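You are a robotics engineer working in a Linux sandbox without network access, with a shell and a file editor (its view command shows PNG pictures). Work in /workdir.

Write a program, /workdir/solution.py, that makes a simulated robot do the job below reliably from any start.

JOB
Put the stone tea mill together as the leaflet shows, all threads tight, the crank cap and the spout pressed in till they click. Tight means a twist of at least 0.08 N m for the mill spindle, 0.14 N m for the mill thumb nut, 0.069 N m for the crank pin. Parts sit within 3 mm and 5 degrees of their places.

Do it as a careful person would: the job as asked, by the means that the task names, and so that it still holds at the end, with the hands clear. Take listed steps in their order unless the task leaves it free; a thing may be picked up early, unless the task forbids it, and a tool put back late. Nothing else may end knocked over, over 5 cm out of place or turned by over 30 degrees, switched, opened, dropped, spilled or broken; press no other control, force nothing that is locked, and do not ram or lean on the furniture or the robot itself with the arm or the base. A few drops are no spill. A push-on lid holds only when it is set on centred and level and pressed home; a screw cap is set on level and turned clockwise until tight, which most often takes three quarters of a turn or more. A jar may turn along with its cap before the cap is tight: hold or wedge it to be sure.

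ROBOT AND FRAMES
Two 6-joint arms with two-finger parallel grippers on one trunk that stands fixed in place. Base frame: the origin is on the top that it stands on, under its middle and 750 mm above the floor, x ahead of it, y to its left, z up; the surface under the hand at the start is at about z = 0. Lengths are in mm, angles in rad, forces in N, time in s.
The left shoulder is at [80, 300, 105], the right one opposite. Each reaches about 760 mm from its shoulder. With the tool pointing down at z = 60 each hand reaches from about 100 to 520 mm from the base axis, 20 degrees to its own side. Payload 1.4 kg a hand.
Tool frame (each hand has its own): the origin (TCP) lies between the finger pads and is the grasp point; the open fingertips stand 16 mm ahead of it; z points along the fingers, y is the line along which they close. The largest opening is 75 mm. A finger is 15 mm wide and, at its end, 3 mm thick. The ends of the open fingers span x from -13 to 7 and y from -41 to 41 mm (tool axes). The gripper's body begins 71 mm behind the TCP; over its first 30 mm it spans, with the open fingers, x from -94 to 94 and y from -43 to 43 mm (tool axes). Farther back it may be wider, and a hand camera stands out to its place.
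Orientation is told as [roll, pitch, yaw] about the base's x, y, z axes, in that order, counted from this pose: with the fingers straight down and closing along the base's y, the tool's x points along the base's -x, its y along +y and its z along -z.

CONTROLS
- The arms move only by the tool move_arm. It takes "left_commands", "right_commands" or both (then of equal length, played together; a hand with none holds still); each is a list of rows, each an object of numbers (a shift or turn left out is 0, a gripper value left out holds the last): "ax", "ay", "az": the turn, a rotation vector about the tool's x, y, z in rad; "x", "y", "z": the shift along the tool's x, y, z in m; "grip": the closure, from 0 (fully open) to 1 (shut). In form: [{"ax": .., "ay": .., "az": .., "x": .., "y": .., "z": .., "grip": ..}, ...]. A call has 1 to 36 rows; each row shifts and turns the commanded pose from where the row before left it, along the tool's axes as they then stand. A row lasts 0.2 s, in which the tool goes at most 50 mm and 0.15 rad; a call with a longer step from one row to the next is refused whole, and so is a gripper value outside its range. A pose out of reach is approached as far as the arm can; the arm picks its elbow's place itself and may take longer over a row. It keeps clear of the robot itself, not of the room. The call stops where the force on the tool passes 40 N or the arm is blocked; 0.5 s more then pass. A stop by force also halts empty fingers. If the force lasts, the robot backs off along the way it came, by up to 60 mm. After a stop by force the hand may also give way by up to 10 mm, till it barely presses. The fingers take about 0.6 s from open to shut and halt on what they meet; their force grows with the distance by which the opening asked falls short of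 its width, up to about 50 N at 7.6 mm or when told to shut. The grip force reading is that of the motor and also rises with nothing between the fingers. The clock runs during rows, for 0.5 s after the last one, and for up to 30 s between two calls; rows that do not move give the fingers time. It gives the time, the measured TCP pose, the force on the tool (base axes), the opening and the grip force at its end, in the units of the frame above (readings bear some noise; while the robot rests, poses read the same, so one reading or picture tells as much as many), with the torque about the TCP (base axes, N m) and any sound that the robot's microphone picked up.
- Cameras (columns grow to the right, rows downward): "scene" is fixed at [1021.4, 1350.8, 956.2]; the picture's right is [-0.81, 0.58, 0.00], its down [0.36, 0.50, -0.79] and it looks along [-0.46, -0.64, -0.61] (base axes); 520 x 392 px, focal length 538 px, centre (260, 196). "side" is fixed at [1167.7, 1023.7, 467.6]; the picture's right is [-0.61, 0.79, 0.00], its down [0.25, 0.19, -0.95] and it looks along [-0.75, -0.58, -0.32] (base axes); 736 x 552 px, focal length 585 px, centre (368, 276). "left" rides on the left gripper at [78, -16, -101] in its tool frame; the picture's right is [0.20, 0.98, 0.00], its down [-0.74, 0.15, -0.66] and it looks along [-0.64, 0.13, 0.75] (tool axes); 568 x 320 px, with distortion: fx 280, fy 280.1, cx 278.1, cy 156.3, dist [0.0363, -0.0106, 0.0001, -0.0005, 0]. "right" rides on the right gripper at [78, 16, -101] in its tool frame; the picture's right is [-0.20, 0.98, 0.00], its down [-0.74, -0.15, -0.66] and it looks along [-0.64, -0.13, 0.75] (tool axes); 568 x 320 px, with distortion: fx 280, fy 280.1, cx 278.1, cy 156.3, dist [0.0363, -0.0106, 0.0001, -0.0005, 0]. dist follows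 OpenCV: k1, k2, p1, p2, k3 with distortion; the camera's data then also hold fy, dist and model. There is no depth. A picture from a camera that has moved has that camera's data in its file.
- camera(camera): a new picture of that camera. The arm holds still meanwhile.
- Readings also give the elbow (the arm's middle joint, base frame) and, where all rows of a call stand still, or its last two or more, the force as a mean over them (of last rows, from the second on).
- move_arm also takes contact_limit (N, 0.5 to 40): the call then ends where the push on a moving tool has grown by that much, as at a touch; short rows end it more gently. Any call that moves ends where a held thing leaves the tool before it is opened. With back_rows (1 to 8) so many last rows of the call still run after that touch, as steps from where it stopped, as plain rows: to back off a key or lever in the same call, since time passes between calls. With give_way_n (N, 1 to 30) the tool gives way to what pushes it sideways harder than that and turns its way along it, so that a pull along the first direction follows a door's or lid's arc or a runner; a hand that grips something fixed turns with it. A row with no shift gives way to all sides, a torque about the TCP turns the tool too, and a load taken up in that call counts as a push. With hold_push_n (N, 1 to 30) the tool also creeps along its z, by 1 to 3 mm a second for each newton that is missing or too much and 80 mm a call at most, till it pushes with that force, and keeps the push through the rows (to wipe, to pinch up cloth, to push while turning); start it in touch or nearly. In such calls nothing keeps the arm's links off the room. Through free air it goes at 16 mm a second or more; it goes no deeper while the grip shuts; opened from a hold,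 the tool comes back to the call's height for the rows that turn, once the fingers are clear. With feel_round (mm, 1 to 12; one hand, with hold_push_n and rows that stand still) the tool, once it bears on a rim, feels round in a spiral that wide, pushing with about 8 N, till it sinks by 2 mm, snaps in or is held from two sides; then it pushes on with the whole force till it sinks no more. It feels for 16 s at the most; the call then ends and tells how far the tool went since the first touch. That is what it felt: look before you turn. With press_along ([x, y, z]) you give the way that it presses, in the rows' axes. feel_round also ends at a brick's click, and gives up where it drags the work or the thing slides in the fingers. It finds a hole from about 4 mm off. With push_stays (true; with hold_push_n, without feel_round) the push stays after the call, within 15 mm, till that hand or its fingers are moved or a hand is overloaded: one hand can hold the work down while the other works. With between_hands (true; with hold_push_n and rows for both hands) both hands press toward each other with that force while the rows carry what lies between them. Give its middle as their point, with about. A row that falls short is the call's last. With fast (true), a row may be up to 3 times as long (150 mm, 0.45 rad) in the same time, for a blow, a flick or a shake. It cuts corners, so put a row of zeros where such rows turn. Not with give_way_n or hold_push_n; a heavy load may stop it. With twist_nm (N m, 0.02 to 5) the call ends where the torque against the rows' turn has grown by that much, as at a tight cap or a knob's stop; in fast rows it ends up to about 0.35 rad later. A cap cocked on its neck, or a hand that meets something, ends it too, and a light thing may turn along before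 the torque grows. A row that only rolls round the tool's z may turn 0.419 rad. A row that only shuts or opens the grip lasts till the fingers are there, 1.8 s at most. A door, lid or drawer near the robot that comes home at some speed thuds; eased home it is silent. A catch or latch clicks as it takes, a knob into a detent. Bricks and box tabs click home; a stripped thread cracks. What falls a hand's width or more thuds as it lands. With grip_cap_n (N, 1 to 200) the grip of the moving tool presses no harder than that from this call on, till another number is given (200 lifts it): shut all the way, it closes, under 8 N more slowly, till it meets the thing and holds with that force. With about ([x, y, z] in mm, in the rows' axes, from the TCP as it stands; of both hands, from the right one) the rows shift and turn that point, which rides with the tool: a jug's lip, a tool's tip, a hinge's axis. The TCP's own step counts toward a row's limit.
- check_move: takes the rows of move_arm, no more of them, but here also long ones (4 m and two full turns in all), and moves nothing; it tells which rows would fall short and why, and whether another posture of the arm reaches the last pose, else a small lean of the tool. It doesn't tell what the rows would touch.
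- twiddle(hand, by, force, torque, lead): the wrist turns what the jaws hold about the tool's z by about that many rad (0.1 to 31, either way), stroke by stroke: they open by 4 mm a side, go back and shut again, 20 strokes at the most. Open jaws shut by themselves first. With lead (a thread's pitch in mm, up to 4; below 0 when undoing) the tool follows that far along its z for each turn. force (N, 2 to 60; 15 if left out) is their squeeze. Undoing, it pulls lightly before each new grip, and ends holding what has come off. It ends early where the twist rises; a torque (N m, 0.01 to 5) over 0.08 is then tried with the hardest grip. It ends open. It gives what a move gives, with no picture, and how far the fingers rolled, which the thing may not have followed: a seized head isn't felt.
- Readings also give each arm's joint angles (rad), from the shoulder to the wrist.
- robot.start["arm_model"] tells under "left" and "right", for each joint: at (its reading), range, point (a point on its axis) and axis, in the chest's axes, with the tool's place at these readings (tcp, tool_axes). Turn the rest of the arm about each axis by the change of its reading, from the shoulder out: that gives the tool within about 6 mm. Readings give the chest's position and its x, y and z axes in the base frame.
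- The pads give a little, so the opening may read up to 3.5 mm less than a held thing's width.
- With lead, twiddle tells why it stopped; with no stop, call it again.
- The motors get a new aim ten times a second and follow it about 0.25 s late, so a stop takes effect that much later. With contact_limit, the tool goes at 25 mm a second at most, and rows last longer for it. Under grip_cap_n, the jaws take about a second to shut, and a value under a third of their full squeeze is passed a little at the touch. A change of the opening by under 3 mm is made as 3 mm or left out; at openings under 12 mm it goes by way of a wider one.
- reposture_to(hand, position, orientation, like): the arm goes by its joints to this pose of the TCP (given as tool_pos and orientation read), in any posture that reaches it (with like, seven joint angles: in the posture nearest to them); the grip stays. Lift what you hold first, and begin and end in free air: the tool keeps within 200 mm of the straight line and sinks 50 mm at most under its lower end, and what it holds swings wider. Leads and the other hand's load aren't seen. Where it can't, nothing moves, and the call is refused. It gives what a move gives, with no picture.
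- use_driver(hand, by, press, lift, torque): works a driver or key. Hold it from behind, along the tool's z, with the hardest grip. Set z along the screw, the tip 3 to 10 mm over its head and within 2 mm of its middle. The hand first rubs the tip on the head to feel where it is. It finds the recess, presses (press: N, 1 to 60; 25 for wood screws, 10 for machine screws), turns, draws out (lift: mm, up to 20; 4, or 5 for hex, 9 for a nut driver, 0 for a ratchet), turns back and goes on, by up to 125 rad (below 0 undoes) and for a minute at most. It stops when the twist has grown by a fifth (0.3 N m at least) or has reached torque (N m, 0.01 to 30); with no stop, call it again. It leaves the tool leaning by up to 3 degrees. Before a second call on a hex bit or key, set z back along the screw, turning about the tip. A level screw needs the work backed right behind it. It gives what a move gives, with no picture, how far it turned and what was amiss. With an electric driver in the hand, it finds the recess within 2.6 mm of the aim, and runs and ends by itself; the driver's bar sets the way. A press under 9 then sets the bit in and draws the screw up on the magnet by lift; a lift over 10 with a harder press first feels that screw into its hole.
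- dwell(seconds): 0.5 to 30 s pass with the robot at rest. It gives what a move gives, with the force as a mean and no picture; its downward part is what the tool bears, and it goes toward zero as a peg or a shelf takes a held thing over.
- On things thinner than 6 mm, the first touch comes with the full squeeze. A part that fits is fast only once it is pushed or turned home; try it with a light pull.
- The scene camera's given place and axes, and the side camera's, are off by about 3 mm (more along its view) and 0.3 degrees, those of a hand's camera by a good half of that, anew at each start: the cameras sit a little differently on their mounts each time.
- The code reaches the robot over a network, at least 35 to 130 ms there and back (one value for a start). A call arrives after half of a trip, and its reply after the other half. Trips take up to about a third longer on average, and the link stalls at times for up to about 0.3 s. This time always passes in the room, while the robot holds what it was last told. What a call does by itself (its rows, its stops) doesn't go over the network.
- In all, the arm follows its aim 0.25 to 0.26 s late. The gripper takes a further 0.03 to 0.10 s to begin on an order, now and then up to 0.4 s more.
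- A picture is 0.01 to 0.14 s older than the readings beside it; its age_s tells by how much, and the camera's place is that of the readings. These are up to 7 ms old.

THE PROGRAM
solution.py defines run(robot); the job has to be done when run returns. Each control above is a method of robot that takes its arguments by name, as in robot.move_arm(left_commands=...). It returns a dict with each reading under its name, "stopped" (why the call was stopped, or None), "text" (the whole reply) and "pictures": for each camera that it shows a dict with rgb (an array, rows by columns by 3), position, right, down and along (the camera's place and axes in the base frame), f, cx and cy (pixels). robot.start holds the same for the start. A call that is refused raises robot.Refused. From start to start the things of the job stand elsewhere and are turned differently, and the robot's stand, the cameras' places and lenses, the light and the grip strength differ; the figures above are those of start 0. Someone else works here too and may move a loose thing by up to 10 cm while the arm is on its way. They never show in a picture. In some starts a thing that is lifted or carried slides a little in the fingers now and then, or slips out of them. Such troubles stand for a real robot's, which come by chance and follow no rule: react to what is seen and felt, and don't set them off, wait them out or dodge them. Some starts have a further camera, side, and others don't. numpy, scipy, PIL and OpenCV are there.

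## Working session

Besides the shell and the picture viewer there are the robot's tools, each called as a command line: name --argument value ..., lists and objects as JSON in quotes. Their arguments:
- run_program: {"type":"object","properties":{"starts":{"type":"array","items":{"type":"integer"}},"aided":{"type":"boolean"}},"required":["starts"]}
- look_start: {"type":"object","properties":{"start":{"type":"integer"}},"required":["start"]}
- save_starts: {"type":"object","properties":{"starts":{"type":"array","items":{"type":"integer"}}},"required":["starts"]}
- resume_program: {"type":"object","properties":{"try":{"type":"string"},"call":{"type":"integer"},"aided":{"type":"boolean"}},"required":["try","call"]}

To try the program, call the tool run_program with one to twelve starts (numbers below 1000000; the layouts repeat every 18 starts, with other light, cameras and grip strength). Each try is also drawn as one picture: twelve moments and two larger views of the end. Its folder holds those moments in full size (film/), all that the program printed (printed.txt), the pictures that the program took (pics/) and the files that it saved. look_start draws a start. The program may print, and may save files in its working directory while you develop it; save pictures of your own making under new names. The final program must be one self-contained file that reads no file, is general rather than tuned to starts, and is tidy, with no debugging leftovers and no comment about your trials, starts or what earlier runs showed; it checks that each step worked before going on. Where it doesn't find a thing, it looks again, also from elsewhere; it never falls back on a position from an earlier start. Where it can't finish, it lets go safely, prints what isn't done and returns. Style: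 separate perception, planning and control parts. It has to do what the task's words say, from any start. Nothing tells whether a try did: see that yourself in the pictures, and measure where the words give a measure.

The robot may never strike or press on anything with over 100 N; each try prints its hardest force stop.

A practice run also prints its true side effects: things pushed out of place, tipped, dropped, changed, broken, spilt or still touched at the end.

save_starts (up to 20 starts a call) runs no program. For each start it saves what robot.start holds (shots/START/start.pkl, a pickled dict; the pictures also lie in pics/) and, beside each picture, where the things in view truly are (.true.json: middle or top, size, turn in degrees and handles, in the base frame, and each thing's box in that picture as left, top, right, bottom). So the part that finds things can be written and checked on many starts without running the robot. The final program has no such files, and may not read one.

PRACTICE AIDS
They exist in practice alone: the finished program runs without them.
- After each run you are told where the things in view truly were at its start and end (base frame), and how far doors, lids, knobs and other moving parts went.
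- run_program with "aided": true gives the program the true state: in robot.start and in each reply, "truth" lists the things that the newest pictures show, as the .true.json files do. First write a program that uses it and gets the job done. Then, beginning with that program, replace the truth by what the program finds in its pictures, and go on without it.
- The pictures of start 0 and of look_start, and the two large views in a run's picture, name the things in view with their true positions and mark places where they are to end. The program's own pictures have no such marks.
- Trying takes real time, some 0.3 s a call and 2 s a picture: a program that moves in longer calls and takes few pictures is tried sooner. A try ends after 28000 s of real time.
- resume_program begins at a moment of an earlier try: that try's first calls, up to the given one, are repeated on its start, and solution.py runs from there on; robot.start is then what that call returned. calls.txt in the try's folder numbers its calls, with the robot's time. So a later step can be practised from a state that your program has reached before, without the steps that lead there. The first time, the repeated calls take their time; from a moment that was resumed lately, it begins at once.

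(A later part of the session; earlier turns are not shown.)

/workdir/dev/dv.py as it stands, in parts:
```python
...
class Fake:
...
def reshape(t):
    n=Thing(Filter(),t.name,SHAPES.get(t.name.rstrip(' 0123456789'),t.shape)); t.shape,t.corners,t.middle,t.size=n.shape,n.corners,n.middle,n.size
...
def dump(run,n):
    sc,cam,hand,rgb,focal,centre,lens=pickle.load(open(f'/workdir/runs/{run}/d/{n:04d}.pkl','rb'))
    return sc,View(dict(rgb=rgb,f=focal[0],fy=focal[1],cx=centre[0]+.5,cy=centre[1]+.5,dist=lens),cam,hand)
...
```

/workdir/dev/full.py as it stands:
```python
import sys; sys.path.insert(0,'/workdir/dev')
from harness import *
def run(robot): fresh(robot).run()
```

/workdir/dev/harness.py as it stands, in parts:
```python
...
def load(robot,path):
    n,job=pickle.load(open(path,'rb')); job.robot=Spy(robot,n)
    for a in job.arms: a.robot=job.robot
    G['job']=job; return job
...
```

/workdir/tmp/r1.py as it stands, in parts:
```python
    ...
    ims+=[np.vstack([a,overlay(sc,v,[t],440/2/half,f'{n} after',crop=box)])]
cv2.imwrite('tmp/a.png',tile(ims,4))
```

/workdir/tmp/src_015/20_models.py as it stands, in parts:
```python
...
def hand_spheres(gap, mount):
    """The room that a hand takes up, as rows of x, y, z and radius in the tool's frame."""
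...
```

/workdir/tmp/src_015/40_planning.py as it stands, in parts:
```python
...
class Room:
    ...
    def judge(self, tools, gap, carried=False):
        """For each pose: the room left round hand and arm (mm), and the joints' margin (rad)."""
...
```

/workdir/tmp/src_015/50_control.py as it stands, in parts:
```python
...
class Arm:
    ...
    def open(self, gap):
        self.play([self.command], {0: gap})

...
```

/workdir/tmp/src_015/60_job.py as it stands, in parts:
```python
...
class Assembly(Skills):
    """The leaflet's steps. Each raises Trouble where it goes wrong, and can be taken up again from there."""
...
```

run_program --starts '[0,1,12,7]' --aided true

```text
start 0: the program ran to its end; ended at 213 s after 1367 calls; force stops 0; side effects: none; picture: runs/016_start0/film.png
truly, at the start (base frame, mm): mill base middle [278.0, 500.0, 55.0], turned 89.0 degrees; brass sleeve middle [271.0, 318.0, 30.0], turned 93.0 degrees; runner stone middle [468.0, 688.0, 23.0], turned -112.0 degrees; crank grip middle [339.0, 321.0, 32.0], turned 93.0 degrees; copper hopper middle [117.0, 558.0, 25.0], turned 119.0 degrees; hopper lid middle [203.0, 826.0, 17.0], turned 74.0 degrees; powder bowl middle [517.0, 156.0, 17.0], turned 88.0 degrees; powder sieve middle [415.0, 155.0, 9.0], turned 69.0 degrees; mill spindle middle [275.0, 250.0, 40.0], turned 93.0 degrees; mill thumb nut middle [410.0, 256.0, 18.0], turned 93.0 degrees; crank pin middle [343.0, 253.0, 43.0], turned 93.0 degrees; crank cap middle [407.0, 324.0, 18.0], turned 93.0 degrees; bamboo spout middle [462.0, 421.0, 9.0], turned 103.0 degrees; paper cup middle [388.0, -293.0, 73.0], turned 101.0 degrees; peg board middle [341.0, 287.0, 10.0], turned 93.0 degrees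; paper cup middle [397.0, -53.0, 73.0], turned 102.0 degrees
truly, at the end (base frame, mm): mill base middle [278.0, 500.0, 55.0], turned 89.0 degrees; brass sleeve middle [271.0, 318.0, 30.0], turned 93.0 degrees; runner stone middle [468.0, 688.0, 23.0], turned -112.0 degrees; crank grip middle [339.0, 321.0, 32.0], turned 93.0 degrees; copper hopper middle [117.0, 558.0, 25.0], turned 119.0 degrees; hopper lid middle [203.0, 826.0, 17.0], turned 74.0 degrees; powder bowl middle [517.0, 156.0, 17.0], turned 88.0 degrees; powder sieve middle [415.0, 155.0, 9.0], turned 69.0 degrees; mill spindle middle [275.0, 250.0, 40.0], turned 93.0 degrees; mill thumb nut middle [410.0, 256.0, 18.0], turned 93.0 degrees; crank pin middle [343.0, 253.0, 43.0], turned 93.0 degrees; crank cap middle [407.0, 324.0, 18.0], turned 93.0 degrees; bamboo spout middle [462.0, 421.0, 9.0], turned 103.0 degrees; paper cup middle [388.0, -293.0, 73.0], turned 101.0 degrees; peg board middle [341.0, 287.0, 10.0], turned 93.0 degrees; paper cup middle [397.0, -53.0, 73.0], turned 102.0 degrees
1365 338

start 1: the program ran to its end; ended at 214 s after 1338 calls; force stops 0; side effects: none; picture: runs/016_start1/film.png
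truly, at the start (base frame, mm): mill base middle [315.0, -73.0, 55.0], turned -93.0 degrees; brass sleeve middle [320.0, 112.0, 30.0], turned -89.0 degrees; runner stone middle [229.0, -313.0, 23.0], turned 96.0 degrees; crank grip middle [252.0, 111.0, 32.0], turned -89.0 degrees; copper hopper middle [506.0, -213.0, 25.0], turned -112.0 degrees; hopper lid middle [441.0, -339.0, 17.0], turned -107.0 degrees; powder bowl middle [75.0, 122.0, 17.0], turned -107.0 degrees; powder sieve middle [169.0, 262.0, 9.0], turned -106.0 degrees; mill spindle middle [319.0, 180.0, 40.0], turned -89.0 degrees; mill thumb nut middle [183.0, 177.0, 18.0], turned -89.0 degrees; crank pin middle [251.0, 179.0, 43.0], turned -89.0 degrees; crank cap middle [184.0, 109.0, 18.0], turned -89.0 degrees; bamboo spout middle [178.0, -129.0, 9.0], turned -115.0 degrees; peg board middle [251.0, 145.0, 10.0], turned -89.0 degrees; paper cup middle [203.0, 453.0, 73.0], turned -78.0 degrees; leaflet middle [665.0, -126.0, 133.0], turned -89.0 degrees
truly, at the end (base frame, mm): mill base middle [315.0, -73.0, 55.0], turned -93.0 degrees; brass sleeve middle [320.0, 112.0, 30.0], turned -89.0 degrees; runner stone middle [229.0, -313.0, 23.0], turned 96.0 degrees; crank grip middle [252.0, 111.0, 32.0], turned -89.0 degrees; copper hopper middle [506.0, -213.0, 25.0], turned -112.0 degrees; hopper lid middle [441.0, -339.0, 17.0], turned -107.0 degrees; powder bowl middle [75.0, 122.0, 17.0], turned -107.0 degrees; powder sieve middle [169.0, 262.0, 9.0], turned -106.0 degrees; mill spindle middle [319.0, 180.0, 40.0], turned -89.0 degrees; mill thumb nut middle [183.0, 177.0, 18.0], turned -89.0 degrees; crank pin middle [251.0, 179.0, 43.0], turned -89.0 degrees; crank cap middle [184.0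, 109.0, 18.0], turned -89.0 degrees; bamboo spout middle [178.0, -129.0, 9.0], turned -115.0 degrees; paper cup middle [203.0, 453.0, 73.0], turned -78.0 degrees; paper cup middle [212.0, 692.0, 73.0], turned -80.0 degrees; peg board middle [251.0, 145.0, 10.0], turned -89.0 degrees
1336 361

start 12: the program ran to its end; ended at 241 s after 1194 calls; force stops 0; side effects: none; picture: runs/016_start12/film.png
truly, at the start (base frame, mm): mill base middle [316.0, -195.0, 55.0], turned -89.0 degrees; brass sleeve middle [312.0, -4.0, 30.0], turned -85.0 degrees; runner stone middle [190.0, -455.0, 23.0], turned 104.0 degrees; crank grip middle [244.0, -9.0, 32.0], turned -85.0 degrees; copper hopper middle [477.0, -362.0, 25.0], turned -96.0 degrees; hopper lid middle [456.0, -455.0, 17.0], turned -118.0 degrees; powder bowl middle [202.0, 197.0, 17.0], turned -107.0 degrees; powder sieve middle [282.0, 155.0, 9.0], turned -90.0 degrees; mill spindle middle [307.0, 64.0, 40.0], turned -85.0 degrees; mill thumb nut middle [171.0, 53.0, 18.0], turned -85.0 degrees; crank pin middle [239.0, 58.0, 43.0], turned -85.0 degrees; crank cap middle [177.0, -15.0, 18.0], turned -85.0 degrees; bamboo spout middle [168.0, -165.0, 9.0], turned -121.0 degrees; paper cup middle [203.0, 353.0, 73.0], turned -78.0 degrees; leaflet middle [693.0, -190.0, 133.0], turned -90.0 degrees; peg board middle [242.0, 24.0, 10.0], turned -85.0 degrees
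truly, at the end (base frame, mm): mill base middle [316.0, -195.0, 55.0], turned -89.0 degrees; runner stone middle [190.0, -455.0, 23.0], turned 104.0 degrees; crank grip middle [244.0, -9.0, 32.0], turned -85.0 degrees; copper hopper middle [477.0, -362.0, 25.0], turned -96.0 degrees; hopper lid middle [456.0, -455.0, 17.0], turned -118.0 degrees; powder bowl middle [202.0, 197.0, 17.0], turned -107.0 degrees; powder sieve middle [282.0, 155.0, 9.0], turned -90.0 degrees; mill spindle middle [307.0, 64.0, 40.0], turned -85.0 degrees; mill thumb nut middle [171.0, 53.0, 18.0], turned -85.0 degrees; crank pin middle [239.0, 58.0, 43.0], turned -85.0 degrees; crank cap middle [177.0, -15.0, 18.0], turned -85.0 degrees; bamboo spout middle [168.0, -165.0, 9.0], turned -121.0 degrees; paper cup middle [203.0, 353.0, 73.0], turned -78.0 degrees
1192 299

start 7: the program ran to its end; ended at 227 s after 1244 calls; force stops 0; side effects: none; picture: runs/016_start7/film.png
truly, at the start (base frame, mm): mill base middle [299.0, -403.0, 55.0], turned -93.0 degrees; brass sleeve middle [330.0, -189.0, 30.0], turned -90.0 degrees; runner stone middle [246.0, -647.0, 23.0], turned 88.0 degrees; crank grip middle [262.0, -189.0, 32.0], turned -90.0 degrees; copper hopper middle [503.0, -525.0, 25.0], turned -76.0 degrees; hopper lid middle [445.0, -619.0, 17.0], turned -124.0 degrees; powder bowl middle [199.0, -43.0, 17.0], turned -92.0 degrees; powder sieve middle [281.0, -29.0, 9.0], turned -95.0 degrees; mill spindle middle [330.0, -121.0, 40.0], turned -90.0 degrees; mill thumb nut middle [194.0, -121.0, 18.0], turned -90.0 degrees; crank pin middle [262.0, -121.0, 43.0], turned -90.0 degrees; crank cap middle [194.0, -189.0, 18.0], turned -90.0 degrees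; bamboo spout middle [152.0, -475.0, 9.0], turned -64.0 degrees; paper cup middle [212.0, 392.0, 73.0], turned -80.0 degrees; peg board middle [262.0, -155.0, 10.0], turned -90.0 degrees; paper cup middle [203.0, 153.0, 73.0], turned -78.0 degrees
truly, at the end (base frame, mm): mill base middle [299.0, -403.0, 55.0], turned -93.0 degrees; brass sleeve middle [330.0, -189.0, 30.0], turned -90.0 degrees; runner stone middle [246.0, -647.0, 23.0], turned 88.0 degrees; crank grip middle [262.0, -189.0, 32.0], turned -90.0 degrees; copper hopper middle [503.0, -525.0, 25.0], turned -76.0 degrees; hopper lid middle [445.0, -619.0, 17.0], turned -124.0 degrees; powder bowl middle [199.0, -43.0, 17.0], turned -92.0 degrees; powder sieve middle [281.0, -29.0, 9.0], turned -95.0 degrees; mill spindle middle [330.0, -121.0, 40.0], turned -90.0 degrees; mill thumb nut middle [194.0, -121.0, 18.0], turned -90.0 degrees; crank pin middle [262.0, -121.0, 43.0], turned -90.0 degrees; crank cap middle [194.0, -189.0, 18.0], turned -90.0 degrees; bamboo spout middle [152.0, -475.0, 9.0], turned -64.0 degrees; paper cup middle [212.0, 392.0, 73.0], turned -80.0 degrees; paper cup middle [203.0, 153.0, 73.0], turned -78.0 degrees; peg board middle [262.0, -155.0, 10.0], turned -90.0 degrees
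1242 302
```

```bash
cd /workdir && cp dev/full.py solution.py && cat > tmp/c1.py <<'E'
import sys; sys.path.insert(0,'/workdir/dev')
from dv import *
from collections import Counter
data=[]; C=Counter()
for s in (0,1,12,7):
    side,other,out=pickle.load(open(f'runs/016_start{s}/checks.pkl','rb'))
    for cmds,text in out:
        m=re.search(r'row (\d+): ([^;]*); short by ([\d.]+)',text)
        C[(m.group(2),int(m.group(1))>len(cmds)-10) if m else text[:50]]+=1
        data.append((s,side,cmds,(int(m.group(1))-1,m.group(2),float(m.group(3))) if m else None))
for k,v in C.most_common(): print(v,k)
pickle.dump(data,open('tmp/checks.pkl','wb'))
print([t for _,t in out if 'short' in t][:4])
E
python3 tmp/c1.py
```

```text
3835 every row is in reach
1097 ("the arm would meet the robot's body", True)
160 ("the arm would meet the robot's body", False)
24 ('the arm would meet the other arm', True)
19 ('the arm would meet the other arm', False)
["right hand would fall short: row 24, 25, 26, 27, 28, 29, 30, 31, 32 (row 24: the arm would meet the robot's body; short by 5.0 mm and 0.0 rad; no clear posture reaches the last pose from here)", "right hand would fall short: row 24, 25, 26, 27, 28 (row 24: the arm would meet the robot's body; short by 8.0 mm and 0.0 rad; no clear posture reaches the last pose from here)", "right hand would fall short: row 22, 23, 24 (row 22: the arm would meet the robot's body; short by 5.0 mm and 0.0 rad; no clear posture reaches the last pose from here; it does with the tool turned by [-0.192, -0.052, -0.175] rad about the base axes)", "right hand would fall short: row 31, 32, 33, 34 (row 31: the arm would meet the robot's body; short by 6.0 mm and 0.0 rad; another posture of the arm reaches the last pose)"]
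```

```bash
cd /workdir && cat > tmp/c2.py <<'E'
import sys; sys.path.insert(0,'/workdir/dev')
from dv import *
data=pickle.load(open('tmp/checks.pkl','rb'))
jobs={s:Assembly(Fake(s%18)) for s in (0,1,12,7)}
M=np.diag([1,-1,1,1.])
pos=[];neg=[];why=[];sh=[]
for s,side,cmds,f in data:
    if side=='right': cmds=M@cmds@M
    if f is None: pos+=list(cmds[-14:])
    else:
        pos+=list(cmds[max(f[0]-8,0):f[0]]); neg.append(cmds[f[0]]); why.append('other' in f[1]); sh.append(f[2])
pos,neg=np.array(pos),np.array(neg); pickle.dump((pos,neg,np.array(why),np.array(sh)),open('tmp/posneg.pkl','wb'))
arm=jobs[0].arms[0]; H=hand_spheres(75,arm.mount)
print(len(pos),len(neg),np.percentile(sh,[10,50,90])); print(arm.kinematics.points)
groups={'camera':np.arange(len(H))<12,'body':(np.arange(len(H))>=12)&(H[:,3]>10),'fingers':H[:,3]<=0}
rows=[]
for g,sel in groups.items():
    P=(H[sel,:3]@pos[:,:3,:3].transpose(0,2,1)+pos[:,None,:3,3]).reshape(-1,3); ims=[]
    for z0,z1 in ((0,30),(30,60),(60,90),(90,130),(130,180)):
        Q=P[(P[:,2]>z0)&(P[:,2]<z1)]; im=np.zeros((330,1000,3),np.uint8)
        u=(500-Q[:,1]).astype(int); v=(230-Q[:,0]).astype(int); ok=(u>=0)&(u<1000)&(v>=0)&(v<330); im[v[ok],u[ok]]=255
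        for c in ((0,0),(60,300),(60,-300)):
            for r in (50,100): cv2.circle(im,(500-c[1],230-c[0]),r,(0,0,255),1)
        cv2.putText(im,f'{g} z{z0}-{z1}',(4,320),0,.7,(0,255,255),2); ims.append(cv2.resize(im,None,fx=.62,fy=.62,interpolation=cv2.INTER_AREA))
    rows.append(np.vstack(ims))
cv2.imwrite('tmp/a.png',np.hstack(rows))
room=jobs[0].planner.room(arm)
for n,T in (('pos',pos[::10]),('neg',neg)):
    r=room.judge(T,75)[0]; print(n,np.percentile(r,[0,1,10,50,90,99]))
E
python3 tmp/c2.py
```

```text
64090 1300 [ 4.  6. 11.]
[[ 60.1 299.8  64.1]
 [ 80.1 299.6 105. ]
 [192.6 298.9 343.9]
 [444.2 297.2 361.1]
 [482.5 296.9 286.5]
 [442.5 297.  251.8]]
pos [-10.61   3.09  18.12  51.66 106.93 120.82]
neg [-27.2  -18.33  -6.44   9.93  31.12  49.51]
```

View /workdir/tmp/a.png

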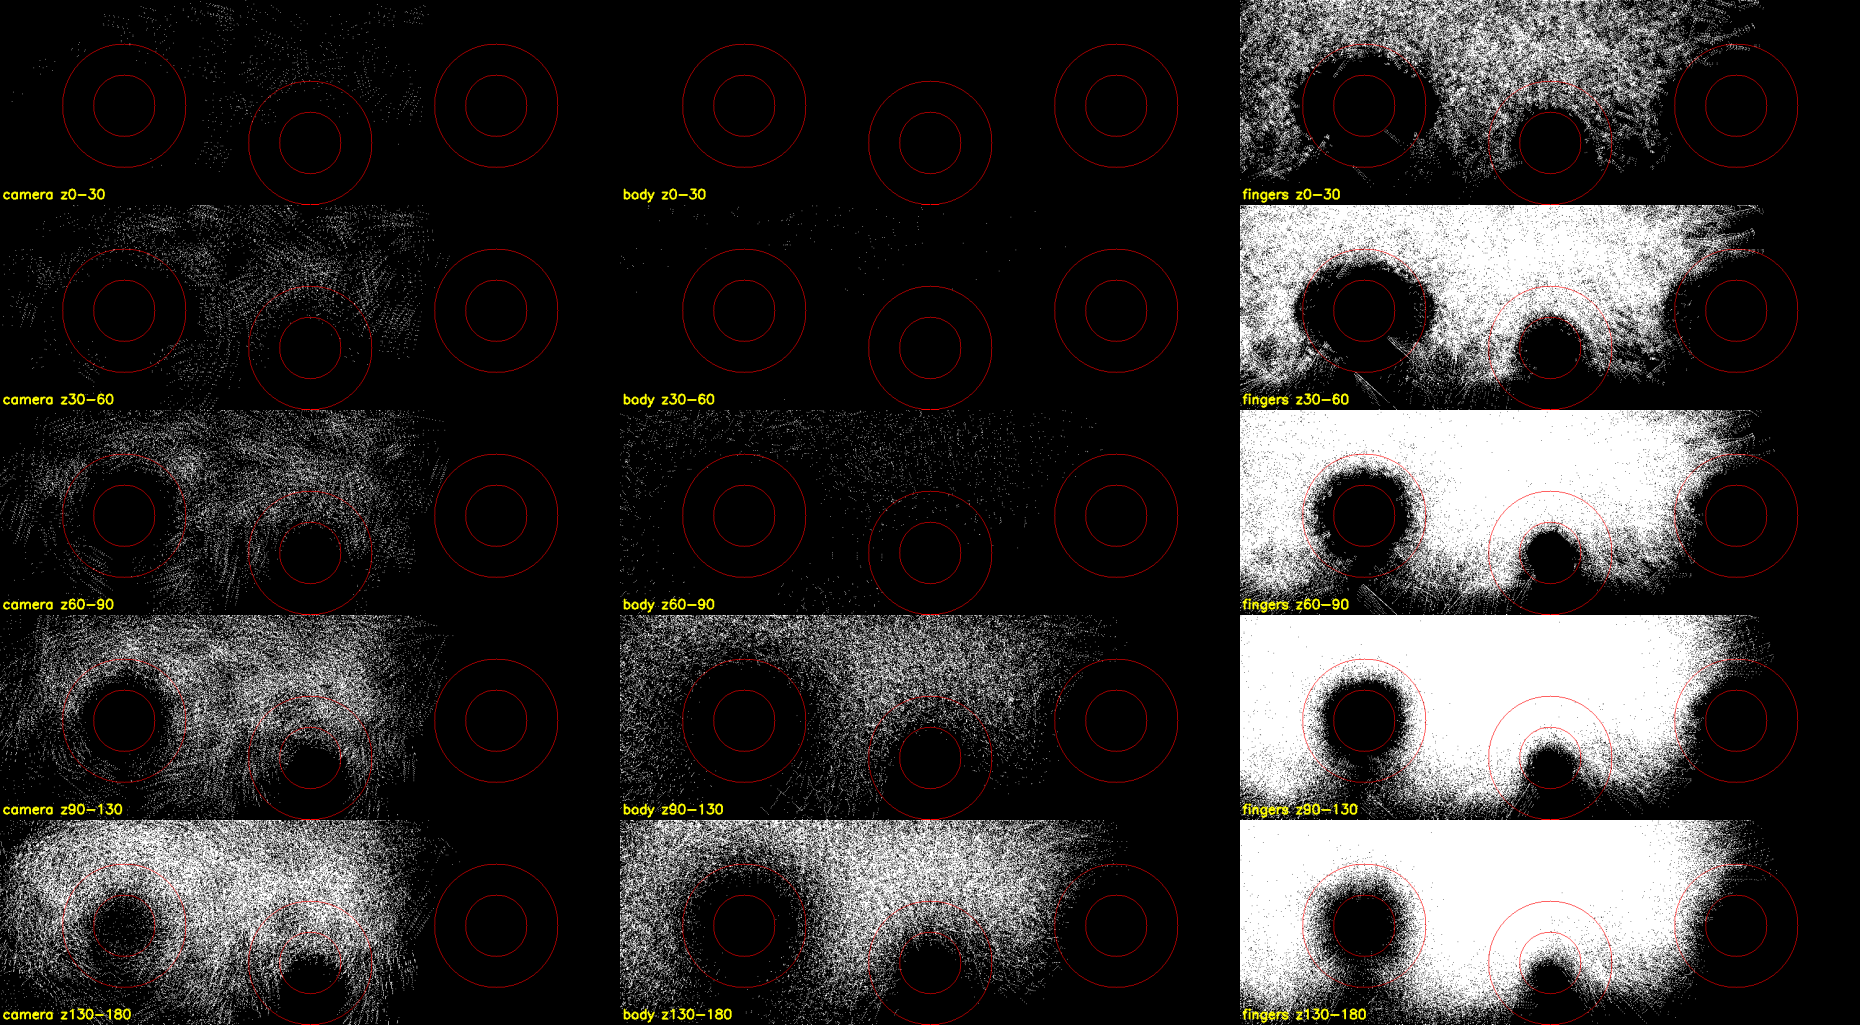

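```bash
cd /workdir && ls && wc -l src/*.py && cat build.sh && cat src/00_head.py src/10_geometry.py src/20_models.py
```

```text
build.sh
dev
pics
runs
shots
solution.py
src
start0
tmp
    29 src/00_head.py
   208 src/10_geometry.py
   131 src/20_models.py
    59 src/25_kinematics.py
   507 src/30_perception.py
   204 src/35_finding.py
   435 src/40_planning.py
   177 src/50_control.py
   561 src/60_job.py
  2311 total
#!/bin/bash
# joins src/ into lib.py (for experiments) ; with "final" also into solution.py
cd /workdir
python3 - "$@" <<'P'
import glob,sys
text='\n\n\n'.join(open(f).read().strip('\n') for f in sorted(glob.glob('src/*.py')))+'\n'
open('dev/lib.py','w').write(text)
if 'final' in sys.argv: open('solution.py','w').write(text)
P
"""Assemble the stone tea mill in the leaflet's order.

Perception fits edge models of the parts to the pictures and keeps one Kalman estimate of all poses and
of the arms' own errors. Planning picks an arm, a lean and a clear path for each step. Control moves,
feels and checks. Lengths are in mm, angles in rad, forces in N.
"""
import itertools
import re
from collections import Counter
from contextlib import contextmanager, suppress
from dataclasses import dataclass
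from functools import cached_property, partial

import cv2
import numpy as np
from scipy.spatial import ConvexHull, Delaunay
from scipy.spatial.transform import Rotation

UP = np.array([0.0, 0.0, 1.0])
DOWN = np.diag([-1.0, 1.0, -1.0])
DEG = np.pi / 180


class Trouble(Exception):
    """A step did not go as it should."""


class Blocked(Trouble):
    """An arm could not make a move."""
# ======================================================================================================
# Geometry
# ======================================================================================================

def turn(vector):
    return Rotation.from_rotvec(np.asarray(vector, float)).as_matrix()


def turn_vector(matrix):
    return Rotation.from_matrix(matrix).as_rotvec()


def pose(axes=None, place=(0, 0, 0)):
    result = np.eye(4)
    result[:3, 3] = place
    if axes is not None:
        result[:3, :3] = axes
    return result


def shift(x=0.0, y=0.0, z=0.0):
    return pose(None, (x, y, z))


def upright(x=0.0, y=0.0, z=0.0, yaw=0.0):
    return pose(turn(UP * yaw), (x, y, z))


def nudge(twist):
    return pose(turn(twist[3:]), twist[:3])


def rigid(frame):
    """The pose cleared of the rounding errors that pile up in products."""
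    return pose(turn(turn_vector(frame[:3, :3])), frame[:3, 3])


def inverse(frame):
    return pose(frame[:3, :3].T, -frame[:3, :3].T @ frame[:3, 3])


def carry(frame, points):
    return np.asarray(points, float) @ frame[:3, :3].T + frame[:3, 3]


def adjoint(frame):
    """The matrix that takes a twist (shift, turn) in this frame to one about the base's origin."""
    axes = frame[:3, :3]
    return np.block([[axes, np.cross(frame[:3, 3], axes.T).T], [np.zeros((3, 3)), axes]])


def blend(start, end, share):
    axes = turn(share * turn_vector(end[:3, :3] @ start[:3, :3].T)) @ start[:3, :3]
    return pose(axes, start[:3, 3] + share * (end[:3, 3] - start[:3, 3]))


def separation(start, end):
    """The distance and the angle between two poses."""
    return (np.linalg.norm(end[:3, 3] - start[:3, 3]),
            np.linalg.norm(turn_vector(start[:3, :3].T @ end[:3, :3])))


def straight(start, end, step=30.0, angle=0.12):
    """Poses along the straight way from start (left out) to end."""
    length, swing = separation(start, end)
    count = int(max(1, np.ceil(length / step), np.ceil(swing / angle)))
    return [blend(start, end, k / count) for k in range(1, count + 1)]


def yaw_of(frame):
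    return np.arctan2(frame[1, 0] - frame[0, 1], frame[0, 0] + frame[1, 1])


def tilt_of(frame):
    return np.arccos(np.clip(frame[2, 2], -1, 1))


def wrap(angle):
    return (angle + np.pi) % (2 * np.pi) - np.pi


def unit(vectors):
    return vectors / (np.linalg.norm(vectors, axis=-1, keepdims=True) + 1e-12)


def line_points(start, end, step):
    """Points spread along a line, with its direction at each."""
    count = max(1, int(np.linalg.norm(end - start) / step + 0.37))
    shares = (np.arange(count) + 0.5) / count
    return start + shares[:, None] * (end - start), np.tile(unit(end - start), (count, 1))


def ball_round(points):
    """The middle and the radius of a ball that holds the points."""
    middle = (points.min(0) + points.max(0)) / 2
    return middle, np.linalg.norm(points - middle, axis=1).max()


class Lathe:
    """A turned solid, given by its (radius, height) profile from the foot up the outside.

    rings and sides pick the profile's corners and stretches that show as edges, tints overrides the colour
    of single stretches, and gap leaves out the rings' sector around +x.
    """

    def __init__(self, colour, profile, rings=None, sides=None, at=(0, 0), gap=0.0, tints=None, shiny=False):
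        self.profile = np.array(profile, float)
        self.at = np.array([*at, 0.0])
        self.gap, self.shiny = gap, shiny
        steps = np.diff(self.profile, axis=0)
        self.rising = np.flatnonzero(steps[:, 1] > 0)
        self.rings = np.flatnonzero(self.profile[:, 0] > 0) if rings is None else rings
        self.sides = self.rising if sides is None else sides
        shade = np.where(steps[:, 1] < 0, 0.3, 0.55)
        light = shade + (1 - shade) * np.maximum(-unit(steps)[:, 0], 0)
        self.colours = light[:, None] * np.array(colour, float)
        for index, tint in (tints or {}).items():
            self.colours[index] = tint
        angles = np.arange(8) * np.pi / 4
        self.corners = np.vstack([np.c_[r * np.cos(angles), r * np.sin(angles), np.full(8, z)]
                                  for r, z in self.profile if r > 0]) + self.at
        self.middle, self.size = ball_round(self.corners)

    def curves(self, eye, step):
        """The edges as seen from eye, each as points and tangents."""
        for radius, height in self.profile[self.rings]:
            count = max(12, int(2 * np.pi * radius / step))
            angles = (np.arange(count) + 0.5) * 2 * np.pi / count - np.pi
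            angles = angles[np.abs(angles) >= self.gap]
            cos, sin = np.cos(angles), np.sin(angles)
            yield np.c_[radius * cos, radius * sin, height + 0 * cos] + self.at, np.c_[-sin, cos, 0 * cos]
        x, y, z = eye - self.at
        for index in self.sides:
            (r0, z0), (r1, z1) = self.profile[index:index + 2]
            cosine = (r0 - (r1 - r0) / (z1 - z0) * (z0 - z)) / max(np.hypot(x, y), 1e-6)
            if abs(cosine) < 0.98:
                for angle in np.arctan2(y, x) + np.arccos(cosine) * np.array([1, -1]):
                    out = np.array([np.cos(angle), np.sin(angle), 0])
                    yield line_points(self.at + r0 * out + z0 * UP, self.at + r1 * out + z1 * UP, step)

    def hit(self, eye, rays):
        """How far along each ray the surface is met, and its colour there."""
        x, y, z = eye - self.at
        rise = np.where(np.abs(rays[:, 2]) < 1e-9, 1e-9, rays[:, 2])
        flat, mixed, square = rays[:, 0] ** 2 + rays[:, 1] ** 2, x * rays[:, 0] + y * rays[:, 1], x * x + y * y
        reach = np.full((len(self.profile) - 1, len(rays)), np.inf)
        for index, ((r0, z0), (r1, z1)) in enumerate(zip(self.profile, self.profile[1:])):
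            if z0 == z1:
                t = (z0 - z) / rise
                r2 = square + t * (2 * mixed + t * flat)
                reach[index] = np.where((t > 0) & ((r2 - r0 * r0) * (r2 - r1 * r1) <= 0), t, np.inf)
                continue
            slope = (r1 - r0) / (z1 - z0)
            radius = r0 + slope * (z - z0)
            a, b = flat - (slope * rise) ** 2, mixed - radius * slope * rise
            a = np.where(np.abs(a) < 1e-9, 1e-9, a)
            disc = b * b - a * (square - radius ** 2)
            root = np.sqrt(np.maximum(disc, 0))
            for t in ((-b - root) / a, (-b + root) / a):
                height = z + t * rise
                met = (disc > 0) & (t > 0) & ((height - z0) * (height - z1) <= 0)
                reach[index] = np.where(met, np.minimum(reach[index], t), reach[index])
        return reach.min(0), self.colours[reach.argmin(0)]

    def distance(self, points):
        """How far each point lies outside the solid's envelope."""
        radial = np.hypot(points[..., 0] - self.at[0], points[..., 1] - self.at[1])
        result = np.full(radial.shape, np.inf)
        for index in self.rising:
            (r0, z0), (r1, z1) = self.profile[index:index + 2]
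            out, over = radial - max(r0, r1), np.maximum(z0 - points[..., 2], points[..., 2] - z1)
            result = np.minimum(result, np.where((out > 0) & (over > 0), np.hypot(out, over),
                                                 np.maximum(out, over)))
        return result


class Hull:
    """A convex solid, given by its corners; lines picks the pairs of them that show as edges."""

    shiny = False

    def __init__(self, colour, corners, lines=()):
        self.corners, self.lines = np.array(corners, float), lines
        self.middle, self.size = ball_round(self.corners)
        self.planes = np.unique(np.round(ConvexHull(self.corners).equations, 6), axis=0)
        self.colours = (0.55 + 0.45 * np.maximum(self.planes[:, 2], 0))[:, None] * np.array(colour, float)

    def curves(self, eye, step):
        return (line_points(self.corners[a], self.corners[b], step) for a, b in self.lines)

    def hit(self, eye, rays):
        facing = rays @ self.planes[:, :3].T
        facing = np.where(np.abs(facing) < 1e-9, 1e-9, facing)
        t = -(self.planes[:, :3] @ eye + self.planes[:, 3]) / facing
        entries = np.where(facing < 0, t, -np.inf)
        entry, leave = entries.max(1), np.where(facing > 0, t, np.inf).min(1)
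        return np.where((entry < leave) & (entry > 0), entry, np.inf), self.colours[entries.argmax(1)]

    def distance(self, points):
        return (points @ self.planes[:, :3].T + self.planes[:, 3]).max(-1)


TOP_LINES = ((4, 5), (5, 6), (6, 7), (7, 4))


def box(colour, xs, ys, zs, lines=TOP_LINES):
    outline = ((xs[0], ys[0]), (xs[1], ys[0]), (xs[1], ys[1]), (xs[0], ys[1]))
    return Hull(colour, [(x, y, z) for z in zs for x, y in outline], lines)
# ======================================================================================================
# What the things look like. Each stands on its origin; the mill's origin is under its axis, +x to the bowl.
# ======================================================================================================

STONE, WOOD, BRASS, STEEL = (165, 172, 178), (225, 180, 120), (215, 170, 55), (200, 203, 210)
COPPER, CLAY, ROSEWOOD, CHINA = (205, 105, 50), (175, 105, 90), (150, 80, 70), (205, 208, 200)
BAMBOO, BLACK, PAPER, TABLE = (200, 185, 105), (30, 30, 33), (225, 225, 220), (75, 68, 58)
SPOUT = "bamboo spout"


def spout_wall(side):
    outline = ((-32.5, 0), (32.5, 0), (32.5, 4), (13.7, 18), (-32.5, 18))
    return Hull(BAMBOO, [(x, side * y, z) for y in (8, 11) for x, z in outline],
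                ((2, 3), (3, 4), (4, 0), (5, 6), (6, 7), (7, 8), (8, 9), (9, 5), (4, 9)))


SHAPES = {
    "mill base": [
        box(WOOD, (-85, 165), (-82, 82), (0, 17.4)),
        Lathe(STONE, [(52, 17.4), (52, 56), (77.5, 62.5), (77.5, 79.6), (70.1, 79.6), (67.4, 68.2), (47.8, 68.2)],
              rings=[0, 2, 3, 4, 5, 6], sides=[0, 2], gap=0.3, tints={5: (130, 135, 140)}),
        Lathe(STONE, [(47.8, 68.2), (47.8, 100), (0, 100)], rings=[1]),
        Lathe(STEEL, [(1.85, 100), (1.85, 110.2), (0, 110.2)], rings=[1], tints={1: (225, 228, 235)}, shiny=True),
        Lathe((175, 135, 85), [(21.3, 17.45), (0, 17.45)], at=(124, 0)),
        box(STONE, (77.5, 87.7), (-13.6, 13.6), (55, 63.3), TOP_LINES[:3])],
    "peg board": [box(WOOD, (-62.3, 62.3), (-97.2, 97.2), (0, 10))],
    "mill spindle": [
        Lathe(STEEL, [(6.85, 0), (6.85, 45), (3, 45), (3, 59.3), (0, 59.3)], rings=[0, 1, 3],
              tints={0: (140, 115, 85), 2: (125, 128, 135)}, shiny=True)],
    "brass sleeve": [
        Lathe(BRASS, [(10.75, 0), (10.75, 39.8), (7.6, 39.8), (7.6, 0)], rings=[0, 1, 2],
              tints={0: (170, 105, 25), 2: (60, 30, 8)}, shiny=True)],
    "runner stone": [
        Lathe(STONE, [(48, 0), (48, 29.1), (46.3, 31.1), (21.3, 31.1)], rings=[0, 1]),
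        Lathe(BRASS, [(21.3, 31.1), (21.3, 46), (16.65, 46), (16.65, 31.1), (11.3, 31.1), (11.3, 46), (8.2, 46),
                      (8.2, 0)], rings=[0, 1, 2, 5, 6], sides=[0],
              tints={0: (130, 110, 45), 2: (40, 30, 8), 3: (40, 30, 8), 4: (60, 48, 15), 6: (40, 30, 8)})],
    "crank": [
        box(WOOD, (-93, -47), (-11.7, 11.7), (8.7, 24),
            ((4, 5), (6, 7), (7, 4), (0, 1), (2, 3), (3, 0), (0, 4), (3, 7))),
        Lathe(STEEL, [(1.9, 24), (1.9, 35), (0, 35)], rings=[1], at=(-80.6, 0), tints={1: (235, 238, 245)},
              shiny=True)],
    "mill thumb nut": [
        Lathe(BRASS, [(8.7, 0), (8.7, 5.1), (13, 5.1), (13, 16.3), (11.1, 17), (0, 17)], rings=[0, 2, 3], sides=[0, 2],
              tints=dict(enumerate([(160, 100, 20)] * 3 + [(215, 175, 60)] * 2)))],
    "crank pin": [
        Lathe(STEEL, [(9, 0), (9, 12.3), (5.9, 12.3), (5.9, 56.1), (3, 56.1), (3, 65.1), (0, 65.1)],
              tints={0: (140, 115, 85), 2: (140, 115, 85), 4: (130, 115, 100)}, shiny=True)],
    "crank grip": [
        Lathe(ROSEWOOD, [(11.8, 0), (11.8, 44), (6.4, 44), (6.4, 0)], rings=[0, 1, 2], tints={2: (35, 18, 15)})],
    "crank cap": [
        Lathe(BLACK, [(9.8, 0), (9.8, 10.6), (8.5, 13.6), (5.1, 15.4), (0, 16)], tints=dict.fromkeys(range(4), BLACK))],
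    "copper hopper": [
        Lathe(COPPER, [(25.4, 0), (25.4, 14.3), (30, 30.8), (30, 50), (26.6, 50), (22.6, 0)], rings=[0, 3, 4],
              tints={4: (55, 18, 6)})],
    "hopper lid": [
        Lathe(CLAY, [(26, 0), (26, 7), (30, 7), (30, 12.5), (8, 14.4), (8, 21), (9.8, 21), (9.8, 31), (8.3, 33.2),
                     (0, 33.2)], rings=[2, 3, 4, 7, 8], sides=[2, 4, 6])],
    "powder bowl": [
        Lathe(CHINA, [(19.3, 0), (19.3, 8), (23.5, 9), (27.3, 15.5), (29, 23), (29, 34), (25.6, 34), (25, 18), (17, 9),
                      (0, 9)], rings=[0, 2, 3, 4, 5, 6], sides=[0, 2, 3, 4],
              tints={6: (130, 132, 125), 7: (140, 142, 135), 8: (150, 152, 145)})],
    "powder sieve": [
        Lathe(STEEL, [(24, 0), (24, 6), (29, 6), (29, 18), (26.1, 18), (26.1, 9), (21, 9), (21, 3), (0, 3)],
              rings=[2, 3, 4], sides=[2], tints={0: (60, 60, 62), 2: (70, 68, 68), 4: (130, 133, 140)}, shiny=True)],
    SPOUT: [spout_wall(1), spout_wall(-1), box((165, 150, 85), (-32.5, 32.5), (-8, 8), (0, 4.3), ((5, 6), (7, 4)))],
    "paper cup": [Lathe(PAPER, [(30, 0), (46.2, 147.5), (45, 147.5), (28, 6), (0, 6)], rings=[0, 1],
                        tints={2: (165, 165, 158)})],
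    "leaflet": [Hull(PAPER, [(x, y + back, z) for back in (0, 3) for x, y, z in
                             ((-210.5, -96.5, 4), (210.5, -96.5, 4), (210.5, 53, 266), (-210.5, 53, 266))],
                     ((0, 1), (1, 2), (2, 3), (3, 0)))],
}

# The patch by which a thing is spotted: its colour in the pictures, its middle and its radius.
# A core is a smaller patch of another colour within it.
PATCHES = {
    "leaflet": ((195, 203, 205), (0, -25, 130), 110), "mill base": ((205, 178, 135), (105, 0, 17), 55),
    "peg board": ((205, 178, 135), (0, 0, 10), 60), "runner stone": ((172, 182, 192), (0, 0, 36), 48),
    "paper cup": ((160, 168, 165), (0, 0, 100), 38), "copper hopper": ((72, 35, 14), (0, 0, 33), 25),
    "hopper lid": ((170, 123, 109), (0, 0, 14), 25), "powder bowl": ((165, 176, 177), (0, 0, 25), 24),
    "powder sieve": ((150, 164, 176), (0, 0, 13), 24), SPOUT: ((160, 153, 110), (0, 0, 10), 11),
    "mill spindle": ((148, 128, 98), (0, 0, 25), 7), "brass sleeve": ((155, 115, 55), (0, 0, 22), 10),
    "mill thumb nut": ((215, 196, 116), (0, 0, 12), 10), "crank pin": ((157, 140, 113), (0, 0, 28), 7),
    "crank grip": ((115, 78, 60), (0, 0, 24), 11), "crank cap": ((70, 72, 75), (0, 0, 9), 8)}
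CORES = {"runner stone": ((170, 156, 97), 19)}
SHAPES["other paper cup"], PATCHES["other paper cup"] = SHAPES["paper cup"], PATCHES["paper cup"]

BYSTANDERS = ("leaflet", "paper cup", "other paper cup")
TURNED = ("leaflet", "mill base", "peg board", "runner stone", SPOUT)
PEGS = {"brass sleeve": (34, 68, 10), "crank grip": (34, 0, 10), "crank cap": (34, -68, 10),
        "mill spindle": (-34, 68, 10), "crank pin": (-34, 0, 10), "mill thumb nut": (-34, -68, 10)}

# A finger's sections from the tip back, in the tool's frame: z, the span in x, the thickness.
FINGER = np.array([(15.2, -4.3, 6.3, 2.4), (12, -7.7, 7.2, 2.6), (-2, -19.4, 7.1, 5.2), (-12, -26.1, 7.1, 6.9),
                   (-30, -38.7, 7.7, 13.8), (-52, -88, 7.2, 23.5), (-62, -88, 7.2, 23.5)])
FULL_GAP = 75.0


def finger_shape(gap):
    """The open fingers as their own camera sees them."""
    def section(side, z, back, front, thickness):
        return [(x, side * (gap / 2 + y), z) for x, y in ((back, 0), (front, 0), (front, thickness), (back, 1))]

    return [Hull(BLACK, section(side, *FINGER[k]) + section(side, *FINGER[k + 1]),
                 [(2, 6)] + [(0, 4)] * (k < 4) + [(0, 1), (1, 2)] * (k == 0))
            for side in (1, -1) for k in range(5)]


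def hand_shape(gap, margin=1.5):
    """What the hand hides from its own camera."""
    def section(side, z, back, front, thickness):
        return [(x, side * (gap / 2 + y), z + margin) for x in (back - margin, front + margin)
                for y in (-margin, thickness + margin)]

    return [box(BLACK, (-90, 22), (-70, 70), (-90, -61), ())] + [
        Hull(BLACK, section(side, *near) + section(side, *far))
        for side in (1, -1) for near, far in zip(FINGER[[0, 1, 3, 4, 5]], FINGER[[1, 3, 4, 5, 6]])]


def hand_spheres(gap, mount):
    """The room that a hand takes up, as rows of x, y, z and radius in the tool's frame."""
    camera = mount @ shift(z=-13)
    spheres = [(*camera[:3, 3], 15), (58, 0, -114, 12), (38, 0, -117, 12), (15, 0, -120, 16)]
    spheres += [(*carry(camera, corner), 7) for corner in itertools.product((-7.5, 7.5), repeat=3)]
    spheres += [(x, y, -80, 24) for x in (-72, -44, -14) for y in (-40, 0, 40)]
    spheres += [(-44, 0, z, 40) for z in (-115, -145)]
    for z in (15.2, 9, 2, -6, -14, -22, -30, -41, -52):
        back, front, thickness = (np.interp(-z, -FINGER[:, 0], column) for column in FINGER.T[1:])
        spheres += [(x, side * (gap / 2 + y), z, -3 * (z > 5)) for side in (1, -1) for y in (0, thickness)
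                    for x in np.linspace(back, front, 2 + int((front - back) / 18))]
    return np.array(spheres, float)
```

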